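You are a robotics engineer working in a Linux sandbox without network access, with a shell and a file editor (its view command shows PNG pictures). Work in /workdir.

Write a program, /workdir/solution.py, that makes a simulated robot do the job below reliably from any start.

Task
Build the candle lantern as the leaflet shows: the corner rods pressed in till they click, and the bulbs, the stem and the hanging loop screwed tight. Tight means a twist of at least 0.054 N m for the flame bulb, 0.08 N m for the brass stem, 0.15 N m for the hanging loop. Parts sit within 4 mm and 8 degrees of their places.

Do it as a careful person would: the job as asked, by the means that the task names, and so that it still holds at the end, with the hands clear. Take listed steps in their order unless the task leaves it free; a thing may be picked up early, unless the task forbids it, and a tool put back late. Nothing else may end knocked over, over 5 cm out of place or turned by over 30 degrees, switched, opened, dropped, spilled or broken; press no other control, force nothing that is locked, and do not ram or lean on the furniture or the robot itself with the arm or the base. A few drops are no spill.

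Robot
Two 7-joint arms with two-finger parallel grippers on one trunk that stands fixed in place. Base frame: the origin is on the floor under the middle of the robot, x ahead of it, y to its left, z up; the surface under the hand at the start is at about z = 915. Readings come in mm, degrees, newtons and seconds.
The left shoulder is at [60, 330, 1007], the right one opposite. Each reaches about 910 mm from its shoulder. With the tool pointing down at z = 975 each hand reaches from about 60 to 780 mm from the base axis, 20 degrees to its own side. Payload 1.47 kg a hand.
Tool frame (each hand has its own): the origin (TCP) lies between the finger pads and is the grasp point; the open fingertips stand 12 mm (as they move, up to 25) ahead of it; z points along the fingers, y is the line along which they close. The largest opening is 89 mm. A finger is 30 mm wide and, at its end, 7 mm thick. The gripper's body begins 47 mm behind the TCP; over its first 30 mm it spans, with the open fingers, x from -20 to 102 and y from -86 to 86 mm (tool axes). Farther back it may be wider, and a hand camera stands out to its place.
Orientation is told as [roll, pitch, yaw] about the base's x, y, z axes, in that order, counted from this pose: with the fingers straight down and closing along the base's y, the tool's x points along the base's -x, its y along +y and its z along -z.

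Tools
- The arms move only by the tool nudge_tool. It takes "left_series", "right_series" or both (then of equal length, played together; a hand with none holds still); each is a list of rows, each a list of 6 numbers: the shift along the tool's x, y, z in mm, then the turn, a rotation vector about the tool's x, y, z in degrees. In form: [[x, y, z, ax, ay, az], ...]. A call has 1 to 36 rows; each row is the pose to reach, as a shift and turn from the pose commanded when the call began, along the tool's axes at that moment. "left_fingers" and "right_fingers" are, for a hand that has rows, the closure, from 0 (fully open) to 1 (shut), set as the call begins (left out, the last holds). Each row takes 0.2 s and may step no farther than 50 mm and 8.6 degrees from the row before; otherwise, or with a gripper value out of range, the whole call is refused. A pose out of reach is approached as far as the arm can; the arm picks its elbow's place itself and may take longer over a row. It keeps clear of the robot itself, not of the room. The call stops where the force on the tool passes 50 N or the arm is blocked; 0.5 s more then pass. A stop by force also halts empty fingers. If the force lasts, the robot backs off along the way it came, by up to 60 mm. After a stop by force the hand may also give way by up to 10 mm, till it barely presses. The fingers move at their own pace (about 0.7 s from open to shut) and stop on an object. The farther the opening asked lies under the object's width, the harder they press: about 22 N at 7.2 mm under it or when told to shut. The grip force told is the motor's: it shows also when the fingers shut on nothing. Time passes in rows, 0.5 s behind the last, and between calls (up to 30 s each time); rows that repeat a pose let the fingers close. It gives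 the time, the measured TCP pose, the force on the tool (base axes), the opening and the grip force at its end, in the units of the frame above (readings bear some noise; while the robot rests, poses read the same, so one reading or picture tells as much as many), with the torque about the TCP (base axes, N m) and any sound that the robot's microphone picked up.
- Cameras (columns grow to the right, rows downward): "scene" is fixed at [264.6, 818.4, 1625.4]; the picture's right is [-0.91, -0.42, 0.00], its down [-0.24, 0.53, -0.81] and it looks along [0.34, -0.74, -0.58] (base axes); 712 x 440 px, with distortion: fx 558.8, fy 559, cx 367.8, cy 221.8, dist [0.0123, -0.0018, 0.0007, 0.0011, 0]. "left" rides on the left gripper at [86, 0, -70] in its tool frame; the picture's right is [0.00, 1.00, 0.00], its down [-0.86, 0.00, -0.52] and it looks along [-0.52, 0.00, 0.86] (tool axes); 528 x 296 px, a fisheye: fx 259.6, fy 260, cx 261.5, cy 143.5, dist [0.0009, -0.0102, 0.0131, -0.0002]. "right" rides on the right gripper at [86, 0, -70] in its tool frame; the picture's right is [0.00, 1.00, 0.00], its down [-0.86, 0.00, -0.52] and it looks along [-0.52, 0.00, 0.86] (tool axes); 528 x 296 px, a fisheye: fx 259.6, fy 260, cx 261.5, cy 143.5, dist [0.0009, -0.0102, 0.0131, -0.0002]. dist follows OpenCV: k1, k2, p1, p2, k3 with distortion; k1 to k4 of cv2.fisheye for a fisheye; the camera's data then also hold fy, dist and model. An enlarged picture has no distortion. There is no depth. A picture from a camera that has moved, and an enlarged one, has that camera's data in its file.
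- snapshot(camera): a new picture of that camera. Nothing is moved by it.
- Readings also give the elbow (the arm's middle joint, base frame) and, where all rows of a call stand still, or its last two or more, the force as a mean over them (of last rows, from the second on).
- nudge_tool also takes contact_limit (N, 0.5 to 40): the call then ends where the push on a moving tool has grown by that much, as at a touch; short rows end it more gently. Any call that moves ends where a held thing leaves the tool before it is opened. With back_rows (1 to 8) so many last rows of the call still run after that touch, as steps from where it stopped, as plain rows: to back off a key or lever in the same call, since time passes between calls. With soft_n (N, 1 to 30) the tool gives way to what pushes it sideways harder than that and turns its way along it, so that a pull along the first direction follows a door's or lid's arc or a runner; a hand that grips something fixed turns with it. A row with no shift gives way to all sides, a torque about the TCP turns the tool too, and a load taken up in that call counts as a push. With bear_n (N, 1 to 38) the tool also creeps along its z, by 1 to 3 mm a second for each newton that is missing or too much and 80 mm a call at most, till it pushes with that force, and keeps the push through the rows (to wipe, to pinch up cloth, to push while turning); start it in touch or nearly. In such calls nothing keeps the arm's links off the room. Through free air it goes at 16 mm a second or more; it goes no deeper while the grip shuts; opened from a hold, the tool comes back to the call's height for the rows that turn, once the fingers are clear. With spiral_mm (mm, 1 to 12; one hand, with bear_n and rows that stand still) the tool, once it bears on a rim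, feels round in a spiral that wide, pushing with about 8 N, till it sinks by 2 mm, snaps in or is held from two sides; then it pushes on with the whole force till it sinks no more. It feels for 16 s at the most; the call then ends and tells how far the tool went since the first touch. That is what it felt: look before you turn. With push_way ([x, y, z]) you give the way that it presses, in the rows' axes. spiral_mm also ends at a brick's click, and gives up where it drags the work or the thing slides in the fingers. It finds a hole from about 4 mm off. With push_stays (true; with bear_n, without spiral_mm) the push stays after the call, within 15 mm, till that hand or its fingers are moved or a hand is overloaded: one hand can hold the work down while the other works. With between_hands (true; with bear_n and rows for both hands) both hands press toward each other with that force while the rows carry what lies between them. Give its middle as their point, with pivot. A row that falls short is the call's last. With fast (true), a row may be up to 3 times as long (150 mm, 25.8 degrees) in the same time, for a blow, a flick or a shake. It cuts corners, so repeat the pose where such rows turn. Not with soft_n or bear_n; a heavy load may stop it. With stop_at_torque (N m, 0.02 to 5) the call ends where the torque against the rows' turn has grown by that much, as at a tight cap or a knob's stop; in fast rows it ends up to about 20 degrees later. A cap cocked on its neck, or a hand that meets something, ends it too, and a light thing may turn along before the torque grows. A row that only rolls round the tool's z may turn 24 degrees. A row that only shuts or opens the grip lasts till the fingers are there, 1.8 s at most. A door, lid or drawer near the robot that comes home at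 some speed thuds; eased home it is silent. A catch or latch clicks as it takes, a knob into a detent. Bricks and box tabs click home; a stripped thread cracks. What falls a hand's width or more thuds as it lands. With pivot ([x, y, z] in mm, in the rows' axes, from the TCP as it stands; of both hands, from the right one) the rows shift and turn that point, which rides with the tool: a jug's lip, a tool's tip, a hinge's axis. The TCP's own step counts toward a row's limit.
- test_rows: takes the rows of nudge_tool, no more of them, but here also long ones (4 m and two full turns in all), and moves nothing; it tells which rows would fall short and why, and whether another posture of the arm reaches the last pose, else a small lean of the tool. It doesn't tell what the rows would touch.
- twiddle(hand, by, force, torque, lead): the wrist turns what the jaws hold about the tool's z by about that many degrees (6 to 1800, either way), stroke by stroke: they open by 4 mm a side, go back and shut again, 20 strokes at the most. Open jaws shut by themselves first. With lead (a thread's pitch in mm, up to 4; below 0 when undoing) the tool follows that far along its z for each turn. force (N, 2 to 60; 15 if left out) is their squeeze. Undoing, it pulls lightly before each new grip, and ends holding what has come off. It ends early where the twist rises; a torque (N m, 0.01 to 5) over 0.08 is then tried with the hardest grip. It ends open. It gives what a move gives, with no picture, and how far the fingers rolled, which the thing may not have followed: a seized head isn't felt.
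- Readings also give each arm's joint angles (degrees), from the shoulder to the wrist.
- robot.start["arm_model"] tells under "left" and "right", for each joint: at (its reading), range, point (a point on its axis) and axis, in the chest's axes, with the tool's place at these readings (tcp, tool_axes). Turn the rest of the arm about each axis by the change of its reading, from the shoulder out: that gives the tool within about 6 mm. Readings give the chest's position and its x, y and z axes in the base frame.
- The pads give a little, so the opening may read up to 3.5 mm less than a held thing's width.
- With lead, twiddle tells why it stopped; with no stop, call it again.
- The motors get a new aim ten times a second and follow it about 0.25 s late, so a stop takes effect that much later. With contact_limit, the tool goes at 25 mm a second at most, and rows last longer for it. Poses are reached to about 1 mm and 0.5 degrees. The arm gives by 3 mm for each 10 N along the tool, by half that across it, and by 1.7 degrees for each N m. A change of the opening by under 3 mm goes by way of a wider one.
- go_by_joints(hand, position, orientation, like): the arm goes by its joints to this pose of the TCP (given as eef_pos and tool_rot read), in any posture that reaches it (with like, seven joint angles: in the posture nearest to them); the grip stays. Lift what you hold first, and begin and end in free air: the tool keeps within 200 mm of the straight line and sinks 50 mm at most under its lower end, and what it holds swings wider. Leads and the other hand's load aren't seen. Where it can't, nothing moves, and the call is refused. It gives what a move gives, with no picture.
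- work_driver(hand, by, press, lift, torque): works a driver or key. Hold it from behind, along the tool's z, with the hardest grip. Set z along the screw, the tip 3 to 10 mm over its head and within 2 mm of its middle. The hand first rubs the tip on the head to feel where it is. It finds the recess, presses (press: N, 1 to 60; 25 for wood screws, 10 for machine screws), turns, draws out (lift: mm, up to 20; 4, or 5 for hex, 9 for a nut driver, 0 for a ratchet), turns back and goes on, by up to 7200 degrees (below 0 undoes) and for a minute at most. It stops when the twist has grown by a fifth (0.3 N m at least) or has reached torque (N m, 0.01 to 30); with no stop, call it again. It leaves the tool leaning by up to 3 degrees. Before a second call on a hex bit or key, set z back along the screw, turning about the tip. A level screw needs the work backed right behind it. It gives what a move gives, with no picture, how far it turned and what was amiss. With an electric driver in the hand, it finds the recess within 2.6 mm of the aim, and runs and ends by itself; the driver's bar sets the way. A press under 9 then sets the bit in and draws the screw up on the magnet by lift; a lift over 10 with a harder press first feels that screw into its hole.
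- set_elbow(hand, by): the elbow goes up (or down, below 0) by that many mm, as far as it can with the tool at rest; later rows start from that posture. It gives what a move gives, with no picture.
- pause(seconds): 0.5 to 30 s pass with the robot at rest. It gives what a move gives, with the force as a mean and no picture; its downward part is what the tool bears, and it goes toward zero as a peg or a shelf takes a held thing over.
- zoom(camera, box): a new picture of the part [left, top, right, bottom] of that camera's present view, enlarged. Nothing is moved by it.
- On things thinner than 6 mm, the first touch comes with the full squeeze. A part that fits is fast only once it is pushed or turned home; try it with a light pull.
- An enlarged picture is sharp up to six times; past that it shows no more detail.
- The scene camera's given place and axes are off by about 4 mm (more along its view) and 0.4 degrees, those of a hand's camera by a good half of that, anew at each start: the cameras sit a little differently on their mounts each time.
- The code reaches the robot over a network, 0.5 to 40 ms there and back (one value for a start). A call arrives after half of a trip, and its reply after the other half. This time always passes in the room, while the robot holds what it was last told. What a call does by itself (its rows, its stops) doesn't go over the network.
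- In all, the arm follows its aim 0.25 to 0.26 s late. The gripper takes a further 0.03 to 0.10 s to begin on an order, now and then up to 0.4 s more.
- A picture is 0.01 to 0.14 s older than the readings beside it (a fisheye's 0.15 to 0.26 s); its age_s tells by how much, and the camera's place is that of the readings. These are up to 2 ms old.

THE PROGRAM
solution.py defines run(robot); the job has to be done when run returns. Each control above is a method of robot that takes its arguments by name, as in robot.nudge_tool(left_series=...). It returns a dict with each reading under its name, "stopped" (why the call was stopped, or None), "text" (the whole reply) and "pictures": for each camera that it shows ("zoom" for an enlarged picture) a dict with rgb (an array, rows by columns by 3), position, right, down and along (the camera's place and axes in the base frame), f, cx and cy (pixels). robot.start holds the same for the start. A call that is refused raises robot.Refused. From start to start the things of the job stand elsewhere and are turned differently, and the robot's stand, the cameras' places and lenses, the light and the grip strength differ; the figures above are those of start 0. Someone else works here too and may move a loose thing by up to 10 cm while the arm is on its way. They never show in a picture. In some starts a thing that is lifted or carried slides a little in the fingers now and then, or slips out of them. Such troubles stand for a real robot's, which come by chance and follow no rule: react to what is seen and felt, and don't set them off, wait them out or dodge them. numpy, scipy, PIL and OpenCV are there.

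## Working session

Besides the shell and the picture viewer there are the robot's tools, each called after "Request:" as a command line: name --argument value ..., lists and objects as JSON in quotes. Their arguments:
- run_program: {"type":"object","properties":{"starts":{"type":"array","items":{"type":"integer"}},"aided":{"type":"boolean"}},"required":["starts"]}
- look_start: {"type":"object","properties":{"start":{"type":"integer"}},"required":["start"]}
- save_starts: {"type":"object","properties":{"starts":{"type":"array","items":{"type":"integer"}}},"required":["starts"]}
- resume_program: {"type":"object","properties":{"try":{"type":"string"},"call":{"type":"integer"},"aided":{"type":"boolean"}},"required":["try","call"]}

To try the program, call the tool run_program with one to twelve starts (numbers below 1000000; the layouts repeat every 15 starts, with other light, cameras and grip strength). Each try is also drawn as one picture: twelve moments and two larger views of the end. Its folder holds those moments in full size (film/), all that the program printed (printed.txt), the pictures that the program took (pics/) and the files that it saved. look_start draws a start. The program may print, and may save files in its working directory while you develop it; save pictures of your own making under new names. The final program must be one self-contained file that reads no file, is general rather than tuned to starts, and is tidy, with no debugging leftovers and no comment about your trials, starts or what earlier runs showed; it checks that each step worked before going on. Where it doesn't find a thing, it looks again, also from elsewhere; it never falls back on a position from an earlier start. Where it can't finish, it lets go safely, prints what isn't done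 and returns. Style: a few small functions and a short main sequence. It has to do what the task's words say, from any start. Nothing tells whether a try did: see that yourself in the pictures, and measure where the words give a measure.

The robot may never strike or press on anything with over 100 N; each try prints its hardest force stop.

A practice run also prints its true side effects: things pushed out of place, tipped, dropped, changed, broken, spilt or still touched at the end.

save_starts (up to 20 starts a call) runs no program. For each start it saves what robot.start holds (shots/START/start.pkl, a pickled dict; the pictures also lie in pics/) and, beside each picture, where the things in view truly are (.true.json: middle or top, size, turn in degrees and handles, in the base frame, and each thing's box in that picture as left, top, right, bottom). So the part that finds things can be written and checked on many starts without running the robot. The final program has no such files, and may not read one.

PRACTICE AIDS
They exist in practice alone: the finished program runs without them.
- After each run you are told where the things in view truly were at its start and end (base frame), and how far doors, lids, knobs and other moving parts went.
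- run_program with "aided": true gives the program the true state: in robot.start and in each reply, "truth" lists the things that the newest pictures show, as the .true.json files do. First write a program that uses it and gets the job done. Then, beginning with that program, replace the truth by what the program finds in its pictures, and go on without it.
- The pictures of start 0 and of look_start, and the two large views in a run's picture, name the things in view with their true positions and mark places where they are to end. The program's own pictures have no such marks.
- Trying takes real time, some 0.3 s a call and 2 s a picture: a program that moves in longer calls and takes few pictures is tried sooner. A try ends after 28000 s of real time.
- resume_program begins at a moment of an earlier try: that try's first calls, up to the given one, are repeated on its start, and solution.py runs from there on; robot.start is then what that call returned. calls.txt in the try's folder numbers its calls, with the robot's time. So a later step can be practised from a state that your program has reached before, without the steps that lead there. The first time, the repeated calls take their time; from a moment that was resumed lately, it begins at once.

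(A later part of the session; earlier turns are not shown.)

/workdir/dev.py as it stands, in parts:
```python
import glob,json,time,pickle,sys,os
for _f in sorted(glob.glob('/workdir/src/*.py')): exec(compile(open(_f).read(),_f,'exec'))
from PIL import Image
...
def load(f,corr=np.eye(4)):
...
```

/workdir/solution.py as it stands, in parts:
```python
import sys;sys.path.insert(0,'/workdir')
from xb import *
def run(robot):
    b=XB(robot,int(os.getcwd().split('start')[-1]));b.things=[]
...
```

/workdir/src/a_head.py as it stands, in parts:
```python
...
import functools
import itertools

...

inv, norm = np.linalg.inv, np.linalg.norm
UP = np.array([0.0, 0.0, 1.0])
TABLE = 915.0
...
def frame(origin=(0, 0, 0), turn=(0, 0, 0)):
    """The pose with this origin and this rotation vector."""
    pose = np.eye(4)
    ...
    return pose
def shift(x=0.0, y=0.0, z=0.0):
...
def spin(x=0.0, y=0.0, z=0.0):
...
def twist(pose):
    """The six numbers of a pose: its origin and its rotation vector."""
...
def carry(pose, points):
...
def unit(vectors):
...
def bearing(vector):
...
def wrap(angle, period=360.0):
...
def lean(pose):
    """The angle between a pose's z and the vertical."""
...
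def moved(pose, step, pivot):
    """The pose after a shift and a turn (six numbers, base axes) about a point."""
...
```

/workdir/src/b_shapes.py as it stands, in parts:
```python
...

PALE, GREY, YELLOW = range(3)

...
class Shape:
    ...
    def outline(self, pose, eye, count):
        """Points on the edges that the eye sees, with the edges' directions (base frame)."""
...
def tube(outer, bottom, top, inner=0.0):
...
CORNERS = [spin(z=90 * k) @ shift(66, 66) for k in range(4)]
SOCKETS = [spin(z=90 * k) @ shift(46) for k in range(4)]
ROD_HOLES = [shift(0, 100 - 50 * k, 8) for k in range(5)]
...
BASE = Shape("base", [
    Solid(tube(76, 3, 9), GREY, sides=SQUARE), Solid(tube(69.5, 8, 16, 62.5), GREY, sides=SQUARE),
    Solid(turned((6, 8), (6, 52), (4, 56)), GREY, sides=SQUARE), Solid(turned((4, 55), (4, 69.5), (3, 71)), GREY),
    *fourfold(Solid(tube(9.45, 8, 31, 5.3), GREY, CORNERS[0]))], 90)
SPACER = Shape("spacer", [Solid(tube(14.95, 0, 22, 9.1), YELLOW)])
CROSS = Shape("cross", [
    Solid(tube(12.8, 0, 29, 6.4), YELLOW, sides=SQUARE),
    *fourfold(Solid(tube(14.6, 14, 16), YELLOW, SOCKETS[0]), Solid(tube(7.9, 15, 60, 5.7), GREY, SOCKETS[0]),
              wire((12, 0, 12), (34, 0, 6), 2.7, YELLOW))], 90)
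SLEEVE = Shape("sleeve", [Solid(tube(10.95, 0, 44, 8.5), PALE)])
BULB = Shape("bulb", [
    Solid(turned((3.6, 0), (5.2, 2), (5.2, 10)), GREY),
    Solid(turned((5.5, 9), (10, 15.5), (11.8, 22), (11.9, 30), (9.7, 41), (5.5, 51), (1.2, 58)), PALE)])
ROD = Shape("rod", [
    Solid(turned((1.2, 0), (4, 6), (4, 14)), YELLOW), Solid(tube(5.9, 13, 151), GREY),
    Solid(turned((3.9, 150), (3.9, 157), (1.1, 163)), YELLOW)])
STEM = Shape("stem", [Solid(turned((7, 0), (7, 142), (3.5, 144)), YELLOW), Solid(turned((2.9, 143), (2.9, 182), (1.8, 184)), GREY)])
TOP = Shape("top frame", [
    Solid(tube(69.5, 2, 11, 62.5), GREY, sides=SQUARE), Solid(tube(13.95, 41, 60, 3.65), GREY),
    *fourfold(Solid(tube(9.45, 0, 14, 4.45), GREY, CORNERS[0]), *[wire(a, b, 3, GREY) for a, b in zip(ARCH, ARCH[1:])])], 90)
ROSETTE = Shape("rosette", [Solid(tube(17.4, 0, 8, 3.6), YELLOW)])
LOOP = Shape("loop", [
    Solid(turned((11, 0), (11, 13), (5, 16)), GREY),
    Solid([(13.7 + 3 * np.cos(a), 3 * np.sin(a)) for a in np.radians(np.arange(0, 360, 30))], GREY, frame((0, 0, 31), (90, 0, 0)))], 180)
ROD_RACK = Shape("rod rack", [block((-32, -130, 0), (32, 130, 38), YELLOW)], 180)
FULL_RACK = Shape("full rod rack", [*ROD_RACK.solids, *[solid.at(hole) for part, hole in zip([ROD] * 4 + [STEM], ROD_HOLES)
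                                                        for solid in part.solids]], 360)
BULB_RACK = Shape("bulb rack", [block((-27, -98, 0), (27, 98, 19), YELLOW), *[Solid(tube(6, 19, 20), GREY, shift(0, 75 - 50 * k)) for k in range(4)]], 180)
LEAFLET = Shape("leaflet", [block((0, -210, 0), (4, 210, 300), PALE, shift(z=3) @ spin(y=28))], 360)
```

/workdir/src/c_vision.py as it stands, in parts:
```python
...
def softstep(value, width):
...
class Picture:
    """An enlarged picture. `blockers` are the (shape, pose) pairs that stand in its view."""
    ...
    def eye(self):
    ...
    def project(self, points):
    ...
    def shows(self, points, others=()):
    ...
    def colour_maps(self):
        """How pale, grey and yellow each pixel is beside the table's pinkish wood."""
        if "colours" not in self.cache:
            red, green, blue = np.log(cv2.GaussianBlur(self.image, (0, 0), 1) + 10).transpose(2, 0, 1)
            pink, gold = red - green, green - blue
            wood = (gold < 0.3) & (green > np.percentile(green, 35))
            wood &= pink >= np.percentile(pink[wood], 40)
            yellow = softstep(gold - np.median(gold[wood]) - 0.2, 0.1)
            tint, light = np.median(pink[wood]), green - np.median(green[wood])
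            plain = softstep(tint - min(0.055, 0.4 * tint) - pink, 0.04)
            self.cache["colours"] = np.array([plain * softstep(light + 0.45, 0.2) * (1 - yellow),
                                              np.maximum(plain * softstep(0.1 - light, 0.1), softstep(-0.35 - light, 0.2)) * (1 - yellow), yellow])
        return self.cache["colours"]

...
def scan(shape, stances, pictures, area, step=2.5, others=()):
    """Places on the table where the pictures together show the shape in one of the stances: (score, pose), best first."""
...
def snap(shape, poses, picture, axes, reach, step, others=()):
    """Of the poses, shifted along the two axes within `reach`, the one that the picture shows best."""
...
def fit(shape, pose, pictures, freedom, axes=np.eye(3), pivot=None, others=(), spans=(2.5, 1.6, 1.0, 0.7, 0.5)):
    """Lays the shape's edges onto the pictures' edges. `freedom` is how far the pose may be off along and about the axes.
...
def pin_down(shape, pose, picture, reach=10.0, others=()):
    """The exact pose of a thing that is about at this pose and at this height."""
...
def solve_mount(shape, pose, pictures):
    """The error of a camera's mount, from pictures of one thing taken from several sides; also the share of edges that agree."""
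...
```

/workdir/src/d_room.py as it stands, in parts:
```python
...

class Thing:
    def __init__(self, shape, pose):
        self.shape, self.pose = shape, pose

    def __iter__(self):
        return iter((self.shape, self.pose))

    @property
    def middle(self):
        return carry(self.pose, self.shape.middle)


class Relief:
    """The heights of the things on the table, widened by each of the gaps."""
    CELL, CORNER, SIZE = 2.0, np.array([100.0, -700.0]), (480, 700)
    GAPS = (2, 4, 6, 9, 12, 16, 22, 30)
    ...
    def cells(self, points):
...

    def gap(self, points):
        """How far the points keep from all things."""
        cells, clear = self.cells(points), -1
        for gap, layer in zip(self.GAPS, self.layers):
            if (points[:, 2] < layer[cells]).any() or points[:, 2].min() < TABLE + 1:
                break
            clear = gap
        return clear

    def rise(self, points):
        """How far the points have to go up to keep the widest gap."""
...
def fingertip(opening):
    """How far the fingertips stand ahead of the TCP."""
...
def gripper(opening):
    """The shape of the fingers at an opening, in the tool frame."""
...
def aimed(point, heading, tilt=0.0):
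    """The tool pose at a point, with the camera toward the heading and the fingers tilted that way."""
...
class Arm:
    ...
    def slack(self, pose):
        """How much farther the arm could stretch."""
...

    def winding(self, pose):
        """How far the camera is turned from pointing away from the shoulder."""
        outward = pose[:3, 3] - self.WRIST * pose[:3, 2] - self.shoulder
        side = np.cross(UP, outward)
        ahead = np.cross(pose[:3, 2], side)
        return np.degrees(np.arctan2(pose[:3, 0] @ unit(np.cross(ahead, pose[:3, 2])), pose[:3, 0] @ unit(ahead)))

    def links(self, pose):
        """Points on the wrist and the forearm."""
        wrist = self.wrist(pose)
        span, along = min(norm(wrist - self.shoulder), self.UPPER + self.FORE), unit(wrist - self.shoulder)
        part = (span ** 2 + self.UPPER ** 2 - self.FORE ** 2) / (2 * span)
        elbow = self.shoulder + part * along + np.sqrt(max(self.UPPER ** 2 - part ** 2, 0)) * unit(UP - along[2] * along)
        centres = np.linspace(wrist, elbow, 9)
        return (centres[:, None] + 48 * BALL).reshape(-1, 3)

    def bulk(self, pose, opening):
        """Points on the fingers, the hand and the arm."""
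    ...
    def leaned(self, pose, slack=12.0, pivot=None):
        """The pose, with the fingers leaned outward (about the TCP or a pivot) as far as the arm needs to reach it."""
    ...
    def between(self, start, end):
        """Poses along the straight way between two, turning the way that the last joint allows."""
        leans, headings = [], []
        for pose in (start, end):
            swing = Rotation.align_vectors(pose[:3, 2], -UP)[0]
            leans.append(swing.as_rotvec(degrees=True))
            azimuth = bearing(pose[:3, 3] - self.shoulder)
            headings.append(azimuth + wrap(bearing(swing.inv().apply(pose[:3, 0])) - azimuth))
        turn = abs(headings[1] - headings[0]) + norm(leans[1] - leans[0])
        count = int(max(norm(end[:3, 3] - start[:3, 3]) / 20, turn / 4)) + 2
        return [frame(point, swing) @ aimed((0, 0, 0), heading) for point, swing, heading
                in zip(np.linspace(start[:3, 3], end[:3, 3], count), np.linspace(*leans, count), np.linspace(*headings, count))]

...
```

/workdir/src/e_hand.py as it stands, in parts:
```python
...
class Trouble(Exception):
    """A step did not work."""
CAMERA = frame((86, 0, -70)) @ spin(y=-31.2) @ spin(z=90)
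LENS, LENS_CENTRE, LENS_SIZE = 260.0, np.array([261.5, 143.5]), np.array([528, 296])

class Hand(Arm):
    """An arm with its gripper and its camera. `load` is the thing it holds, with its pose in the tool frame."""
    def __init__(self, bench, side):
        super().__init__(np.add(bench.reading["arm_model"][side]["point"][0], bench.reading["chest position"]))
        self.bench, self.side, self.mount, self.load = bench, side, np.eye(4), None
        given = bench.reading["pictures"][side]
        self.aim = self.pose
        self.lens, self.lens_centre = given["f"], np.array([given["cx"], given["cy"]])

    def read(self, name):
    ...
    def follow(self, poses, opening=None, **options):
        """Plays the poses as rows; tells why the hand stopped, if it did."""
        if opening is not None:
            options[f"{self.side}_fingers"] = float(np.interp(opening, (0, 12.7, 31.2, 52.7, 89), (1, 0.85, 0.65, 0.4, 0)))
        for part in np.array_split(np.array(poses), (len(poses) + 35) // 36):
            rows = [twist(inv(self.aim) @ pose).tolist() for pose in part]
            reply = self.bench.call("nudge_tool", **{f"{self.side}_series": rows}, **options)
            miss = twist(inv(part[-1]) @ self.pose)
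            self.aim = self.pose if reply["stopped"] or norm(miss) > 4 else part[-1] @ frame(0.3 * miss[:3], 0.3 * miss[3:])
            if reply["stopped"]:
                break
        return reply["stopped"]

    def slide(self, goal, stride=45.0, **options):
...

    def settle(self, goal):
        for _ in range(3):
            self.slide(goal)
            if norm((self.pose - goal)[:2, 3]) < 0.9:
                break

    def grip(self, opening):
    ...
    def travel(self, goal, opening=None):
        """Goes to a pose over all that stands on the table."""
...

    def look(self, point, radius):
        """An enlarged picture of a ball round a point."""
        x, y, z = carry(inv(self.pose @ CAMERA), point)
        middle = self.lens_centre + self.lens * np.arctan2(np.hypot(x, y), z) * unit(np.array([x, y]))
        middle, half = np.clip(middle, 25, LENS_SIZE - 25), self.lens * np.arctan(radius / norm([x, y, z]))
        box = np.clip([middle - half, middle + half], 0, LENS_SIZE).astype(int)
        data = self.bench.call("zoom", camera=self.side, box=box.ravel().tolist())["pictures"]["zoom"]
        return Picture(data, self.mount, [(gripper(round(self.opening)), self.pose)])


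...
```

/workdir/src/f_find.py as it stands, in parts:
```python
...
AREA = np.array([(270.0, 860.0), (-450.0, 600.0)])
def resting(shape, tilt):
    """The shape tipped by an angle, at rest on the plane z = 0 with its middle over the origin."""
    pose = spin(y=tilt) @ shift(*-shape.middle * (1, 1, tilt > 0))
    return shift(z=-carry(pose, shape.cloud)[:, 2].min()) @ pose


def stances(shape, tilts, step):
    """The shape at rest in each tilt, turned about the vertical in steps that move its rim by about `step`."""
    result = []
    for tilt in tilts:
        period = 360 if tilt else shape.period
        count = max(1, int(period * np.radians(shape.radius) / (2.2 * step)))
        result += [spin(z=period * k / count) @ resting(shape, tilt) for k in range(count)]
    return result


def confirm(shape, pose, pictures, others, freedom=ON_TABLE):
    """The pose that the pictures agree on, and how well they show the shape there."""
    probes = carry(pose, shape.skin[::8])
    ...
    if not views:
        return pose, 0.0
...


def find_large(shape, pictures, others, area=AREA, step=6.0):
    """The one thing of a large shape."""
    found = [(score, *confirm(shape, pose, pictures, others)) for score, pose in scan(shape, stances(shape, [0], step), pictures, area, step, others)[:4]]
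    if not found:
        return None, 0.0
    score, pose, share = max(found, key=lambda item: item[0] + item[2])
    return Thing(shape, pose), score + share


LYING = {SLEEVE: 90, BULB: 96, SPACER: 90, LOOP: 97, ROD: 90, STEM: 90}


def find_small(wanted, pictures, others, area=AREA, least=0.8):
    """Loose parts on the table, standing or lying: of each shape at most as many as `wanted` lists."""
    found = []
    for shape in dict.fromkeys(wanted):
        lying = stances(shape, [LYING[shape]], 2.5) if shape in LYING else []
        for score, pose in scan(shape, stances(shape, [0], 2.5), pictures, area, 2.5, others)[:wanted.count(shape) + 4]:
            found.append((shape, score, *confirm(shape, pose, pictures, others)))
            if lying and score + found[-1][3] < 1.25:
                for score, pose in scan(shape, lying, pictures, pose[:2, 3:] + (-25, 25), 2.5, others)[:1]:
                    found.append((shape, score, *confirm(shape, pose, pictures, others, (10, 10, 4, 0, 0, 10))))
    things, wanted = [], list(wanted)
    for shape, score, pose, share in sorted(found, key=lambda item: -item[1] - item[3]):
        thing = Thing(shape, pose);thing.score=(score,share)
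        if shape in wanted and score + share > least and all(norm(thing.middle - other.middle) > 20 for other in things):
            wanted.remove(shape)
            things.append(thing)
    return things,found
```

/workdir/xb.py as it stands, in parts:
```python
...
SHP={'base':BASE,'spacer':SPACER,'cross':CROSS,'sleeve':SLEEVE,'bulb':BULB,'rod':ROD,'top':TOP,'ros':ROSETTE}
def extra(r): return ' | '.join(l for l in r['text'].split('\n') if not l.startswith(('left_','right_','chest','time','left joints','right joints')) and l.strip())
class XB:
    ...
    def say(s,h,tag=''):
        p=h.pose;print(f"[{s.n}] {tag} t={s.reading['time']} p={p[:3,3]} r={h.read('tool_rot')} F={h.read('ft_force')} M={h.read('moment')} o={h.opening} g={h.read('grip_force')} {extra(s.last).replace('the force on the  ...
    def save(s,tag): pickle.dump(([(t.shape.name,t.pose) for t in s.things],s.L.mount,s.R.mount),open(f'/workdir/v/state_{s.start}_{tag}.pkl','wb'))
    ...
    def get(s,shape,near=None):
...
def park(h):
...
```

View /workdir/v/a.png

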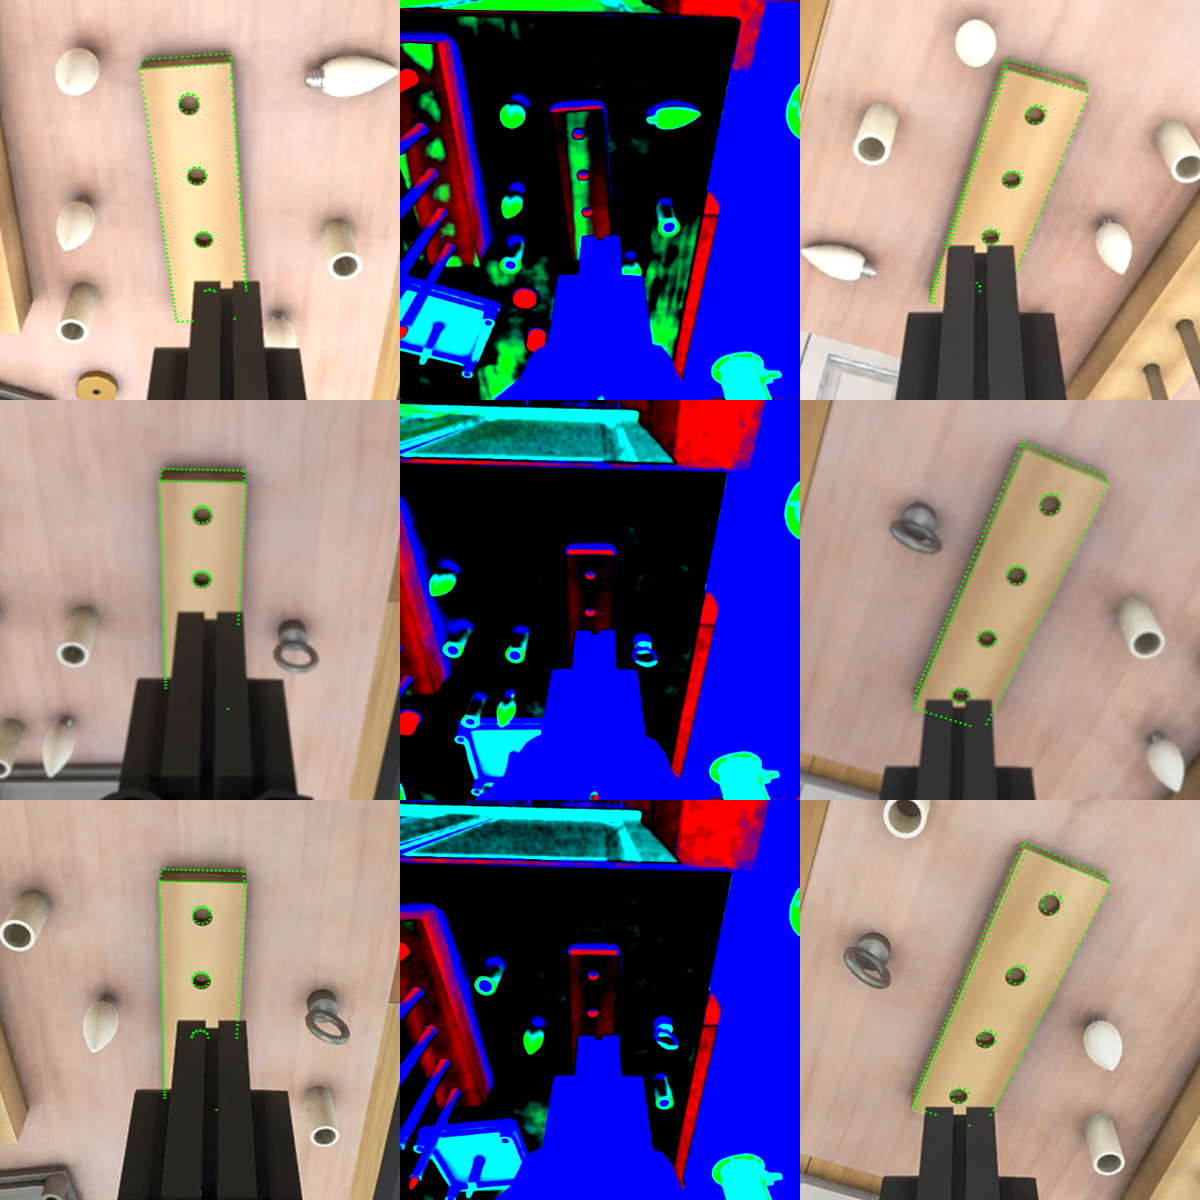

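```bash
cd /workdir; python3 - <<'E'
s=open('src/b_shapes.py').read()
s=s.replace("PALE, GREY, YELLOW = range(3)","PALE, GREY, YELLOW, TAN = range(4)")
s=s.replace("(32, 130, 38), YELLOW)","(32, 130, 38), TAN)").replace("(27, 98, 19), YELLOW)","(27, 98, 19), TAN)").replace("tube(6, 19, 20)","tube(6.3, 19, 19.5)")
open('src/b_shapes.py','w').write(s)
s=open('src/c_vision.py').read()
s=s.replace('''            yellow = softstep(gold - np.median(gold[wood]) - 0.2, 0.1)
''','''            gold -= np.median(gold[wood])
            yellow, tan = softstep(gold - 0.2, 0.1), softstep(gold - 0.08, 0.08)
''').replace("* (1 - yellow), yellow])","* (1 - yellow), yellow, tan])").replace("How pale, grey and yellow each","How pale, grey, yellow and tan each")
open('src/c_vision.py','w').write(s)
s=open('src/d_room.py').read()
s=s.replace('''class Thing:
    def __init__(self, shape, pose):
        self.shape, self.pose = shape, pose
''','''class Thing:
    """A shape at a pose. One with a host moves with it."""

    def __init__(self, shape, pose, host=None):
        self.shape, self.host = shape, host
        self.pose = pose

    @property
    def pose(self):
        return self.host.pose @ self.seat if self.host else self.seat

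    @pose.setter
    def pose(self, pose):
        self.seat = inv(self.host.pose) @ pose if self.host else pose
''')
a=s.index("    def winding(");b=s.index("    def links(")
s=s[:a]+'''    def bearings(self, pose):
        """The tool's lean as a rotation vector, and the camera's heading: its azimuth plus the last joint's turn."""
        swing = Rotation.align_vectors(pose[:3, 2], -UP)[0]
        azimuth = bearing(pose[:3, 3] - self.WRIST * pose[:3, 2] - self.shoulder)
        return swing.as_rotvec(degrees=True), azimuth, wrap(bearing(swing.inv().apply(pose[:3, 0])) - azimuth)

'''+s[b:]
a=s.index("        leans, headings = [], []");b=s.index("        turn = abs(headings")
s=s[:a]+'''        leans, azimuths, windings = zip(self.bearings(start), self.bearings(end))
        headings = np.add(azimuths, windings)
'''+s[b:]
open('src/d_room.py','w').write(s)
s=open('src/f_find.py').read()
a=s.index("LYING = ")
s=s[:a]+'''LYING = {SLEEVE: 90, BULB: 96, SPACER: 90, LOOP: 97, ROD: 90, STEM: 90}


def sightings(shape, tilt, pictures, others, area, count):
    """The best places for a shape at rest in one tilt, clear of the other things: (merit, thing)."""
    relief, result = Relief(others), []
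    found = scan(shape, stances(shape, tilt, 2.5), pictures, area, 2.5, others)
    for score, pose in [item for item in found if relief.top(carry(item[1], shape.middle)) < TABLE + 12][:count]:
        pose, share = confirm(shape, pose, pictures, others, (10, 10, 4 * (tilt > 0), 0, 0, 10))
        result.append((score + share, Thing(shape, pose)))
    return result


def choose(seen, wanted):
    """The best of the sightings: no two in one place, and of each shape at most as many as `wanted` lists."""
    chosen, wanted = [], list(wanted)
    for merit, thing in sorted(seen, key=lambda item: -item[0]):
        apart = all(norm(thing.middle - other.middle) > 20 for _, other in chosen)
        if thing.shape in wanted and merit > 0.85 and apart:
            wanted.remove(thing.shape)
            chosen.append((merit, thing))
    return chosen


def find_small(wanted, pictures, others, area=AREA):
    """Loose parts on the table, standing or lying."""
    seen = [item for shape in set(wanted) for item in sightings(shape, 0, pictures, others, area, wanted.count(shape) + 4)]
    sure = [thing for merit, thing in choose(seen, wanted) if merit > 1.2]
    for shape in set(wanted) & set(LYING):
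        if missing := wanted.count(shape) - sum(thing.shape is shape for thing in sure):
            seen += sightings(shape, LYING[shape], pictures, others, area, missing + 5)
    log("small", [(thing.shape.name, round(merit, 2), *thing.middle[:2].round(), round(lean(thing.pose))) for merit, thing in choose(seen, wanted)])  #DBG
    return [thing for _, thing in choose(seen, wanted)]
'''
a=s.index("def stances(");b=s.index("def confirm(")
s=s[:a]+'''def stances(shape, tilt, step, within=180):
    """The shape at rest in a tilt, turned about the vertical in steps that move its rim by about two of `step`."""
    period = min(360 if tilt else shape.period, 2 * within)
    count = max(1, int(period * np.radians(shape.radius) / (2.2 * step)))
    return [spin(z=period * (k / count - 0.5)) @ resting(shape, tilt) for k in range(count)]


'''+s[b:]
s=s.replace("def find_large(shape, pictures, others, area=AREA, step=6.0):","def find_large(shape, pictures, others, area=AREA, step=6.0, within=180):")
s=s.replace('''    found = [(score, *confirm(shape, pose, pictures, others)) for score, pose in scan(shape, stances(shape, [0], step), pictures, area, step, others)[:4]]
    if not found:
        return None, 0.0
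    score, pose, share = max(found, key=lambda item: item[0] + item[2])
    return Thing(shape, pose), score + share''','''    found = scan(shape, stances(shape, 0, step, within), pictures, area, step, others)
    found = [(score, *confirm(shape, pose, pictures, others)) for score, pose in found[:3] if score > 0.7 * found[0][0]]
    score, pose, share = max(found, key=lambda item: item[0] + item[2], default=(0, None, 0))
    log("large", shape.name, round(score, 2), round(share, 2), pose)  #DBG
    return Thing(shape, pose) if score + share > 0.6 else None''')
s=s.replace("pose = spin(y=tilt) @ shift(*-shape.middle * (1, 1, tilt > 0))","pose = spin(y=tilt) @ shift(z=-shape.middle[2])")
s=s.replace("return shift(z=-carry(pose, shape.cloud)[:, 2].min()) @ pose","return shift(z=-carry(pose, shape.cloud)[:, 2].min()) @ pose if tilt else np.eye(4)")
open('src/f_find.py','w').write(s)
s=open('src/d_room.py').read()
s=s.replace('''    def gap(self, points):''','''    def top(self, point):
        return self.layers[0][self.cells(point[None])][0] - self.GAPS[0]

    def gap(self, points):''')
open('src/d_room.py','w').write(s)
E
cat > src/g_bench.py <<'E'


# ---------------------------------------------------------------- the bench

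SMALL_PARTS = [SPACER, *[SLEEVE] * 4, *[BULB] * 4, ROSETTE, LOOP]
SURVEY = {"left": ((410, 50, 125), (690, 50, 125), (690, 360, 125), (410, 360, 100), (410, 360, -100), (690, 360, -125)),
          "right": ((410, -260, -100), (690, -260, -125), (690, 50, -125), (410, 50, -125), (410, -260, 100), (690, -260, 125))}


class Bench:
    """The robot and what is known of the table: fixtures, loose parts and the lantern as far as it is built."""

    def __init__(self, robot):
        self.robot, self.reading = robot, dict(robot.start)
        self.fixtures, self.loose, self.lantern = [], [], []
        self.hands = [Hand(self, "left"), Hand(self, "right")]

    @property
    def things(self):
        return self.fixtures + self.loose + self.lantern

    def besides(self, *things):
        return [thing for thing in self.things if thing not in things]

    def built(self, shape):
        return [thing for thing in self.lantern if thing.shape is shape]

    def call(self, name, **arguments):
        reply = getattr(self.robot, name)(**arguments)
        self.reading.update(reply)
        trace(self, name, arguments, reply)  #DBG
        return reply

    def use(self, hand):
        """Clears the table's room for one hand."""
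        for other in self.hands:
            if other is not hand:
                other.park()
        return hand

    def survey(self):
        """Pictures of the whole table, each place from several sides."""
        pictures = []
        for hand in self.hands:
            self.use(hand)
            pictures += [hand.view((x, y, TABLE + 10), 220, winding, 0, 440, 89) for x, y, winding in SURVEY[hand.side]]
        return pictures


def calibrate(hand, thing):
    """Measures how the hand's camera sits on its mount."""
    hand.bench.use(hand)
    pictures = [hand.view(thing.middle, thing.shape.radius + 10, winding, tilt, distance, 89, aside)
                for winding, tilt, distance, aside in ((100, 0, 240, 0), (40, 25, 280, -70), (0, 10, 190, 0), (-50, -5, 290, 70), (-100, 15, 220, 0))]
    mount, pose, share = solve_mount(thing.shape, thing.pose, pictures)
    log("mount", hand.side, twist(mount), pose, round(share, 2))  #DBG
    if share > 0.6:
        hand.mount, hand.table = mount, pose[2, 3]
    return share > 0.6


def find_large_things(bench, pictures):
    """Finds the leaflet, the racks and the large parts; tells whether all were found."""
    wide = [bench.use(hand).view((830, 130, TABLE + 90), 420, winding, -15, 520, 89) for hand, winding in zip(bench.hands[::-1], (-140, 140))]
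    found = [find_large(LEAFLET, wide, [], ((680, 940), (-150, 450)), 8, 30)]
    for shape, within in ((BASE, 180), (FULL_RACK, 40), (CROSS, 180), (TOP, 180), (BULB_RACK, 40)):
        found.append(find_large(shape, pictures, [thing for thing in found if thing], within=within))
    if None in found[:5]:
        return False
    leaflet, base, rack, cross, top, bulb_rack = found
    bench.fixtures = [leaflet, Thing(ROD_RACK, rack.pose), *[bulb_rack] * bool(bulb_rack)]
    bench.loose = [cross, top, *[Thing(shape, rack.pose @ hole) for shape, hole in zip([ROD] * 4 + [STEM], ROD_HOLES)]]
    bench.lantern = [base]
    return True


def take_stock(bench):
    """Finds everything on the table and calibrates both cameras."""
    for _ in range(2):
        pictures = bench.survey()
        if find_large_things(bench, pictures):
            break
    else:
        raise Trouble("the large parts were not found")
    for hand in bench.hands:
        if not any(calibrate(hand, thing) for thing in (bench.lantern[0], bench.lantern[0], bench.loose[1])):
            raise Trouble(f"the {hand.side} camera could not be calibrated")
    for picture in pictures:
        picture.pose = picture.given @ picture.hand.mount
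    for thing in bench.things[1:]:
        thing.pose = confirm(thing.shape, thing.pose, pictures, bench.besides(thing), (4, 4, 0, 0, 0, 2))[0]
    bench.loose += find_small(SMALL_PARTS, pictures, bench.things)
E
python3 - <<'E'
s=open('/workdir/src/e_hand.py').read()
a=s.index("    def look(self")
s=s[:a]+'''    def park(self):
        side = np.sign(self.shoulder[1])
        goal = aimed(self.shoulder + (200, 150 * side, 250), 30 * side)
        if norm(goal[:3, 3] - self.pose[:3, 3]) > 20:
            self.travel(goal)

    def look(self, point, radius):
        """An enlarged picture of a ball round a point."""
        x, y, z = carry(inv(self.pose @ CAMERA), point)
        middle = self.lens_centre + self.lens * np.arctan2(np.hypot(x, y), z) * unit(np.array([x, y]))
        middle, half = np.clip(middle, 25, LENS_SIZE - 25), self.lens * np.arctan(radius / norm([x, y, z]))
        box = np.clip([middle - half, middle + half], 0, LENS_SIZE).astype(int)
        data = self.bench.call("zoom", camera=self.side, box=box.ravel().tolist())["pictures"]["zoom"]
        picture = Picture(data, self.mount, [(gripper(round(self.opening)), self.pose)])
        picture.hand = self
        return picture

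    def view(self, point, radius, winding, tilt, distance, opening=None, aside=0.0):
        """Brings the camera to a distance from a point, or as near as there is room, and takes a picture."""
        point, relief = np.array(point, float), Relief(self.bench.things)
        heading = bearing(point - self.shoulder) + winding
        for distance in range(distance, distance + 300, 20):
            camera = carry(aimed((0, 0, 0), heading, tilt) @ CAMERA, (aside, 0, distance))
            goal = self.leaned(aimed(point - camera, heading, tilt), pivot=point)
            if not relief.rise(self.bulk(goal, opening or self.opening)):
                break
        self.travel(goal, opening)
        return self.look(point, radius)
'''
s=s.replace("self.aim = self.pose\n        self.lens","self.aim, self.table = self.pose, TABLE\n        self.lens")
s=s.replace("LENS, LENS_CENTRE, LENS_SIZE = 260.0, np.array([261.5, 143.5]), np.array([528, 296])","LENS_SIZE = np.array([528, 296])")
open('/workdir/src/e_hand.py','w').write(s)
E
cat > src/h_pick.py <<'E'


# ---------------------------------------------------------------- taking and placing

@dataclass
class Grasp:
    """How a part is held: its width, the height on it where the pads close, how far the fingertips reach past that,
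    the lowest height that they may reach, and the room to each side of the open fingers."""
    width: float
    waist: float
    depth: float
    floor: float = 2.0
    room: float = 8.0


GRASPS = {BASE: Grasp(12, 40, 14), SPACER: Grasp(29, 15, 10), CROSS: Grasp(26, 25, 7, 18, 4.5), SLEEVE: Grasp(22, 32, 12),
          BULB: Grasp(23.5, 26, 9), ROD: Grasp(12, 116, 16), STEM: Grasp(14, 132, 10), TOP: Grasp(28, 57, 4, 53),
          ROSETTE: Grasp(35, 5, 4, 1.5), LOOP: Grasp(6, 33, 11, room=10)}


def grasp_pose(thing, heading, tilt):
    """The tool pose that holds a thing; heading and tilt are counted in the thing's own frame."""
    grasp, tip = GRASPS[thing.shape], fingertip(GRASPS[thing.shape].width)
    pose = thing.pose @ aimed((0, 0, grasp.waist), heading, tilt)
    pose = pose @ shift(np.clip(20 * pose[2, 0], -8, 8), 0, grasp.depth - tip)
    lowest = carry(pose, [(-15.5, 0, tip), (15.5, 0, tip)])[:, 2].min()
    floor = carry(thing.pose, thing.shape.cloud)[:, 2].min() + (grasp.floor if lean(thing.pose) < 30 else 2)
    return shift(z=max(floor - lowest, 0)) @ pose


def ways_to_hold(thing):
    """The headings and tilts in which the fingers may close on a thing."""
    if lean(thing.pose) < 30:
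        return itertools.product(range(0, 360, thing.shape.period or 15), (0, 6, -6, 12, -12, 20, -20, 28, -28, 36, -36, 45))
    upward = bearing(thing.pose[2, :2])
    return [(upward + turn, sign * tilt) for turn, sign in ((0, -1), (180, 1)) for tilt in (40, 50, 60, 75, 90)]


def ease(hand, pose, opening, relief, lift, own=None):
    """How comfortably a hand works at a pose: mostly the gap that it keeps. Below zero it cannot."""
    slack, (_, _, winding) = hand.slack(shift(z=lift) @ pose), hand.bearings(pose)
    if min(slack, hand.slack(pose)) < 6 or abs(winding) > 155 or pose[2, 2] > 0.05:
        return -1.0
    points = hand.bulk(pose, opening)
    ahead = carry(inv(pose), points)[:, 2] > fingertip(opening) - 30
    gap = min(relief.gap(points), 16) if own is None else min(relief.gap(points), own.gap(points[~ahead]) + 4, 16)
    return gap if gap < 0 else 2 + gap + min(slack, 40) / 20 - abs(winding) / 100


def seat_poses(shape, seat, grip):
    """The tool poses that put a held shape on a seat, in each turn that fits."""
    return [seat @ spin(z=turn) @ inv(grip) for turn in range(0, 360, shape.period or 15)]


def plan(bench, thing, host, seat, lift):
    """The best way to take a thing to a seat: (merit, hand, heading, tilt)."""
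    grasp = GRASPS[thing.shape]
    around, own = Relief(bench.besides(thing)), Relief([thing])
    beside, under = Relief(bench.besides(thing, host)), Relief([host])
    options, placing = [(-1.0, None, 0, 0)], {}
    for hand, (heading, tilt) in itertools.product(bench.hands, ways_to_hold(thing)):
        pose = grasp_pose(thing, heading, tilt)
        taking = ease(hand, pose, grasp.width + 2 * grasp.room, around, 45, own)
        if taking > 0:
            if (hand, tilt) not in placing:
                placing[hand, tilt] = max(ease(hand, goal, grasp.width + 10, beside, lift, under)
                                          for goal in seat_poses(thing.shape, seat, inv(pose) @ thing.pose))
            if placing[hand, tilt] > 0:
                merit = 40 - 100 / (2 + taking) - 60 / (2 + placing[hand, tilt]) - abs(tilt) / 6 - 2 * bool(tilt)
                options.append((max(merit, 0.1), hand, heading, tilt))
    return max(options, key=lambda option: option[0])


def locate(hand, thing, reach=12.0):
    """Measures a thing's pose anew from where the hand is; tells whether the thing is there."""
    others = [other for other in hand.bench.besides(thing) if norm(other.middle - thing.middle) < 250]
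    picture = hand.look(thing.middle, thing.shape.radius + reach + 5)
    pose, _ = pin_down(thing.shape, shift(z=hand.table - TABLE) @ thing.pose, picture, reach, others)
    tipping = 1.5 if thing.shape in (ROD, STEM) else 0
    pose, share = fit(thing.shape, pose, [picture], (3, 3, 0.7 if lean(pose) < 30 else 3, tipping, tipping, 3), others=others)
    log("locate", thing.shape.name, pose, round(share, 2), pose[:2, 3] - thing.pose[:2, 3], show=(picture, [(thing.shape, pose)]))  #DBG
    if share > 0.45:
        thing.pose = pose
    return share > 0.45


def take(hand, thing, heading, tilt):
    """Looks at a loose thing from close by, grips it and lifts it."""
    bench, grasp = hand.bench, GRASPS[thing.shape]
    opening, planned = grasp.width + 2 * grasp.room, grasp_pose(thing, heading, tilt)
    above = carry(thing.pose, thing.shape.cloud)[:, 2].max() - carry(planned, (0, 0, fingertip(opening)))[2] + 15.5 * abs(planned[2, 0]) + 6
    bench.use(hand).travel(hand.leaned(shift(z=above + 25) @ planned), max(opening, 60))
    if not locate(hand, thing):
        raise Trouble(f"the {thing.shape.name} is not where it was")
    if not thing.shape.period:
        heading = bearing(thing.pose[:3, :3].T @ planned[:3, :3] @ spin(y=-tilt)[:3, 0])
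    goal = grasp_pose(thing, heading, tilt)
    hand.slide(hand.leaned(shift(z=above) @ goal, 4), opening=opening)
    hand.settle(shift(z=min(above, 45)) @ goal)
    if hand.slide(goal, 5, contact_limit=5) and hand.pose[2, 3] - goal[2, 3] > 4:
        hand.slide(shift(z=above) @ goal)
        raise Trouble(f"the fingers met something beside the {thing.shape.name}")
    hand.settle(shift(z=max(hand.pose[2, 3] - goal[2, 3] - 0.5, 0)) @ goal, 2)
    hand.grip(max(grasp.width - 10, 0))
    grip = inv(hand.pose) @ thing.pose
    log("took", thing.shape.name, hand.side, round(tilt), "o", hand.opening, "g", hand.read("grip_force"), grip[:3, 3])  #DBG
    if abs(hand.opening - grasp.width) > 4:
        hand.grip(opening)
        hand.slide(shift(z=above) @ goal)
        raise Trouble(f"the fingers did not close on the {thing.shape.name}")
    grip[1, 3] -= carry(grip, (0, 0, grasp.waist))[1]
    hand.load = Thing(thing.shape, grip)
    (bench.lantern if thing.shape is BASE else bench.loose).remove(thing)
    hand.slide(shift(z=45) @ hand.aim, 12)


def check_load(hand):
    if hand.read("grip_force") < 5 or hand.opening < GRASPS[hand.load.shape].width - 5:
        raise Trouble(f"the {hand.load.shape.name} slipped out of the fingers")


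def measure_load(hand, pictures):
    """Finds how the held thing sits in the fingers now."""
    shape, axes = hand.load.shape, hand.pose[:3, :3]
    held = hand.pose @ hand.load.pose
    waist = carry(held, (0, 0, GRASPS[shape].waist))
    pose, share = fit(shape, held, pictures, (2, 0.7, 1, 1, 2, 1), axes, waist)
    if share < 0.75:
        swung = [moved(held, np.r_[0, 0, 0, angle * axes[:, 1]], waist) for angle in np.arange(-12, 12.1, 1.5)]
        other = fit(shape, snap(shape, swung, pictures[0], axes.T[::2], 10, 1), pictures, (4, 0.7, 4, 1, 4, 1), axes, waist)
        pose, share = max((pose, share + 0.05), other, key=lambda item: item[1])
    log("load", shape.name, np.r_[axes.T @ (carry(pose, (0, 0, GRASPS[shape].waist)) - waist), axes.T @ twist(pose @ inv(held))[3:]], round(share, 2))  #DBG
    hand.load.pose = inv(hand.pose) @ pose


def line_up(hand, host, seat, entry, sight=None):
    """Carries the held thing over its seat on the host, looks at both, and gives the tool pose that seats it."""
    bench, shape = hand.bench, hand.load.shape
    beside, under = Relief(bench.besides(host)), Relief([host])
    goal = max(seat_poses(shape, host.pose @ seat, hand.load.pose), key=lambda pose: ease(hand, pose, hand.opening + 10, beside, entry + 8, under))
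    seat = inv(host.pose) @ goal @ hand.load.pose
    check_load(hand)
    hand.travel(hand.leaned(shift(z=entry + 22) @ goal, 4))
    check_load(hand)
    sight = sight or host.shape
    held = hand.pose @ hand.load.pose
    pictures = [hand.look(carry(held, shape.middle), shape.radius + 12)]
    measure_load(hand, pictures)
    held = hand.pose @ hand.load.pose
    others = [(shape, held), *[thing for thing in bench.lantern if thing is not host and sight is host.shape]]
    pictures.append(hand.look(carry(host.pose @ seat, (0, 0, entry)), max(sight.radius * 0.8, 60)))
    pose, _ = pin_down(sight, host.pose, pictures[1], 7, others)
    pose, share = fit(sight, pose, pictures, (3, 3, 1.5, 0.3, 0.3, 2), others=others)
    log("host", sight.name, pose, round(share, 2), twist(inv(host.pose) @ pose), show=(pictures[1], [(sight, pose), (shape, held)], others))  #DBG
    if share < 0.35:
        raise Trouble(f"the {host.shape.name} is not where it was")
    host.pose = pose
    target = host.pose @ seat
    if not shape.period:
        target = target @ spin(z=bearing((inv(target) @ held)[:3, 0]))
    return target @ inv(hand.load.pose)


def insert(hand, goal, entry, force=10.0):
    """Lowers the held thing onto its seat, feeling for the way in; tells whether it got there."""
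    def short():
        return hand.pose[2, 3] - goal[2, 3]

    down = (-goal[2, :3]).tolist()
    hand.settle(shift(z=entry + 3) @ goal, 5)
    log("entry", (hand.pose - goal)[:3, 3])  #DBG
    hand.slide(shift(z=-3) @ goal, 5, contact_limit=5)
    log(" down", (hand.pose - goal)[:3, 3], hand.read("ft_force"))  #DBG
    for _ in range(3):
        if (before := short()) < 2:
            break
        hand.follow([hand.aim] * min(int(before / 3) + 5, 36), bear_n=force, soft_n=2, push_way=down)
        log(" bear", (hand.pose - goal)[:3, 3], hand.read("ft_force"))  #DBG
        if short() > max(before - 3, entry - 5, 2):
            hand.follow([hand.aim] * 3, bear_n=force, spiral_mm=4, push_way=down)
            log(" spiral", (hand.pose - goal)[:3, 3], hand.read("ft_force"))  #DBG
            break
    return short() < 2


def let_go(hand, host):
    """Opens the fingers and adds the thing they held to the lantern."""
    thing = Thing(hand.load.shape, hand.pose @ hand.load.pose, host)
    hand.bench.lantern.append(thing)
    hand.load = None
    hand.grip(GRASPS[thing.shape].width + 10)
    return thing
E
sed -i 's/^import itertools/import itertools\nfrom dataclasses import dataclass/' src/a_head.py
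python3 - <<'E'
s=open('/workdir/src/e_hand.py').read()
s=s.replace('''    def settle(self, goal):
        for _ in range(3):
            self.slide(goal)
            if norm((self.pose - goal)[:2, 3]) < 0.9:
                break
''','''    def settle(self, goal, tries=3):
        for _ in range(tries):
            if norm((self.pose - goal)[:3, 3] * (1, 1, 0.4)) < 0.8 and norm(twist(inv(goal) @ self.pose)[3:]) < 0.6:
                break
            self.slide(goal, 20)
''')
s=s.replace('''self.aim = self.pose if reply["stopped"] or norm(miss) > 4 else part[-1] @ frame(0.3 * miss[:3], 0.3 * miss[3:])''','''strayed = reply["stopped"] or "bear_n" in options or norm(miss) > 6
            self.aim = self.pose if strayed else part[-1] @ frame(0.4 * miss[:3], 0.2 * miss[3:])''')
open('/workdir/src/e_hand.py','w').write(s)
E
cat > dbg.py <<'E'
import os,time,pickle
import numpy as np,cv2
STATE={'n':0,'t':0,'bench':None}
def fmt(v):
    if isinstance(v,np.ndarray) and v.shape==(4,4):
        return f"<{v[0,3]:.1f},{v[1,3]:.1f},{v[2,3]-915:.1f} y{np.degrees(np.arctan2(v[1,0],v[0,0])):.1f} l{np.degrees(np.arccos(np.clip(v[2,2],-1,1))):.1f}>"
    if isinstance(v,(np.ndarray,list,tuple)): return '['+' '.join(fmt(x) for x in v)+']'
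    if isinstance(v,(float,np.floating)): return f'{v:.2f}'.rstrip('0').rstrip('.') if abs(v)<10 else f'{v:.1f}'.rstrip('0').rstrip('.')
    return str(v)
def log(*a,show=None):
    open('log.txt','a').write(f"{STATE['n']} {STATE['t']:.0f}s "+' '.join(fmt(x) for x in a)+'\n')
    if show:
        pic=show[0];im=pic.image.clip(0,255).astype(np.uint8)
        for (sh,po),col in zip(show[1],[(0,255,0),(255,0,255),(0,200,255)]*9):
            P,_=sh.outline(po,pic.eye,300+int(3*sh.radius));P=P[pic.shows(P,[o for o in (show[2] if len(show)>2 else []) if tuple(o)[0] is not sh])]
            for u in pic.project(P): cv2.circle(im,tuple((u*16).astype(int)),8,col,-1,cv2.LINE_AA,4)
        cv2.imwrite(f"o{STATE['n']:03d}_{a[0].strip()}.jpg",im[...,::-1])
def trace(bench,name,args,r):
    STATE['n']+=1;STATE['t']=bench.reading['time'];STATE['bench']=bench
    x=' | '.join(l for l in r['text'].split('\n') if not l.startswith(('left_','right_','chest','time','left joints','right joints','stops so far')) and l.strip())
    x=x.replace("the force on the tool changed by as much as was asked; the commanded pose now lies on the row's line, as far along as the tool got",'touch')
    s=args.get('hand') or args.get('camera') or ('left' if 'left_series' in args else 'right')
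    R=bench.reading
    if s in('left','right'):
        open('trace.txt','a').write(f"{STATE['n']} {R['time']} {name} {s} rows={len(args.get(s+'_series',[]))} {({k:v for k,v in args.items() if 'series' not in k})} p={R[s+'_eef_pos']} r={R[s+'_tool_rot']} F={R[s+'_ft_force']} M={R[s+'_moment']} o={R[s+'_opening']} g={R[s+'_grip_force']} J={R[s+'_joint angles']} {x if name!='zoom' else ''}\n")
    if name!='zoom' and x and not x.endswith('touch'): log('   !',name,x[:260])
    if name=='zoom':
        h=[h for h in bench.hands if h.side==s]
        if h: pickle.dump((STATE['n'],s,h[0].pose,h[0].opening,h[0].mount,r.get('truth'),h[0].load and (h[0].load.shape.name,h[0].load.pose),[(t.shape.name,t.pose) for t in bench.things]),open('zooms.pkl','ab'))
E
cat > build.py <<'E'
import glob,sys,re
final=len(sys.argv)>1 and sys.argv[1]=='final'
s=''.join(open(f).read() for f in sorted(glob.glob('/workdir/src/*.py')))
if final: s=''.join(l for l in s.splitlines(True) if '#DBG' not in l)
else:
    s=s.replace('inv, norm = ',"import sys;sys.path.insert(0,'/workdir')\nfrom dbg import log,trace,os\ninv, norm = ",1)
    if len(sys.argv)>1: s+=open(sys.argv[1]).read()
open('/workdir/solution.py','w').write(s)
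E
sed -i '1a def log(*a,**k):\n    import dbg;print(" ".join(dbg.fmt(x) for x in a))' dev.py
cat > x1.py <<'E'

def put(bench,shape,host,seat,entry,sight=None,force=10):
    for attempt in range(3):
        try:
            things=[t for t in bench.loose if t.shape is shape]
            (merit,hand,heading,tilt),thing=max(((plan(bench,t,host,host.pose@seat,entry+8),t) for t in things),key=lambda x:x[0][0])
            log('plan',shape.name,merit,hand and hand.side,heading,tilt)
            take(hand,thing,heading,tilt)
            goal=line_up(hand,host,seat,entry,sight)
            ok=insert(hand,goal,entry,force);log('inserted',ok,inv(host.pose)@shift(z=915)@hand.pose@hand.load.pose)
            return hand,goal
        except Trouble as e:
            log('TROUBLE',e)
            if hand.load:
                hand.load=None;hand.grip(60);hand.slide(shift(z=30)@hand.aim);bench.loose.append(thing)
def away(hand,thing,pose):
    thing.pose=pose;hand.slide(hand.leaned(shift(z=50)@hand.aim,4),20)
    pic=hand.look(thing.middle,thing.shape.radius+30);oth=hand.bench.besides(thing)
    p,sh=fit(thing.shape,thing.pose,[pic],(3,3,3,2,2,3),others=oth);log('check',thing.shape.name,twist(inv(thing.pose)@p),sh,show=(pic,[(thing.shape,p)],oth))
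def upright(hand,point,opening):
    hand.slide(hand.leaned(shift(z=50)@hand.aim,4),20)
    hand=max(hand.bench.hands,key=lambda h:h.slack(aimed(point,0)));hand.bench.use(hand)
    g=aimed(point,bearing(point-hand.shoulder));hand.travel(shift(z=45)@g,opening);hand.settle(shift(z=40)@g);hand.slide(g,5,contact_limit=5);hand.settle(g)
    return hand
def twiddle(hand,**k):
    for i in range(3):
        r=hand.bench.call('twiddle',hand=hand.side,**k);hand.aim=hand.pose;log('tw',hand.pose,hand.read('ft_force'))
        if 'stopped:' in r['text']:break
def run(robot):
    bench=Bench(robot);start=int(os.getcwd().split('start')[-1])
    take_stock(bench);base=bench.lantern[0]
    hand,g=put(bench,SPACER,base,shift(z=9),62);away(hand,let_go(hand,base),base.pose@shift(z=9))
    hand,g=put(bench,CROSS,base,shift(z=31),40);cross=let_go(hand,base);away(hand,cross,g@inv(hand.pose)@cross.pose)
    if start%2==0:
        for s in SOCKETS[:2]:
            hand,g=put(bench,SLEEVE,cross,s@shift(z=15),45);away(hand,let_go(hand,cross),cross.pose@s@shift(z=15))
        for s in SOCKETS[:2]:
            hand,g=put(bench,BULB,cross,s@shift(z=55.6),5);t=let_go(hand,cross);t.pose=cross.pose@s@shift(z=55.6)
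            away(hand,t,t.pose)
            hand=upright(hand,carry(t.pose,(0,0,40)),36)
            twiddle(hand,by=1080,force=12,torque=0.075,lead=2.5);away(hand,t,cross.pose@s@shift(z=49))
        hand=upright(hand,carry(t.pose,(0,0,42)),36)
        for tq in (.1,.15,.2,.3,.45):
            log('torque',tq);twiddle(hand,by=120,force=12,torque=tq,lead=2.5)
        away(hand,t,t.pose)
    else:
        for c in CORNERS:
            hand,g=put(bench,ROD,base,c@shift(z=17),14)
            for f in (10,15,20,25,30,36):
                hand.follow([hand.aim]*8,bear_n=f,push_way=(-g[2,:3]).tolist());log('press',f,inv(base.pose)@shift(z=915)@hand.pose@hand.load.pose,hand.read('ft_force'))
                if 'click' in bench.reading['text']:break
            t=let_go(hand,base);away(hand,t,base.pose@c@shift(z=9))
        hand,g=put(bench,STEM,base,shift(z=66),5);t=let_go(hand,base);away(hand,t,base.pose@shift(z=66))
        hand=upright(hand,carry(t.pose,(0,0,145)),28)
        twiddle(hand,by=1080,force=20,torque=0.13,lead=2);away(hand,t,base.pose@shift(z=60))
        for w in (0,90):
            hand.view(carry(base.pose,(0,0,130)),150,w,-25,330,89)
E
python3 build.py x1.py && python3 -c "
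import ast;ast.parse(open('solution.py').read())"
```

```text
(no output)
```

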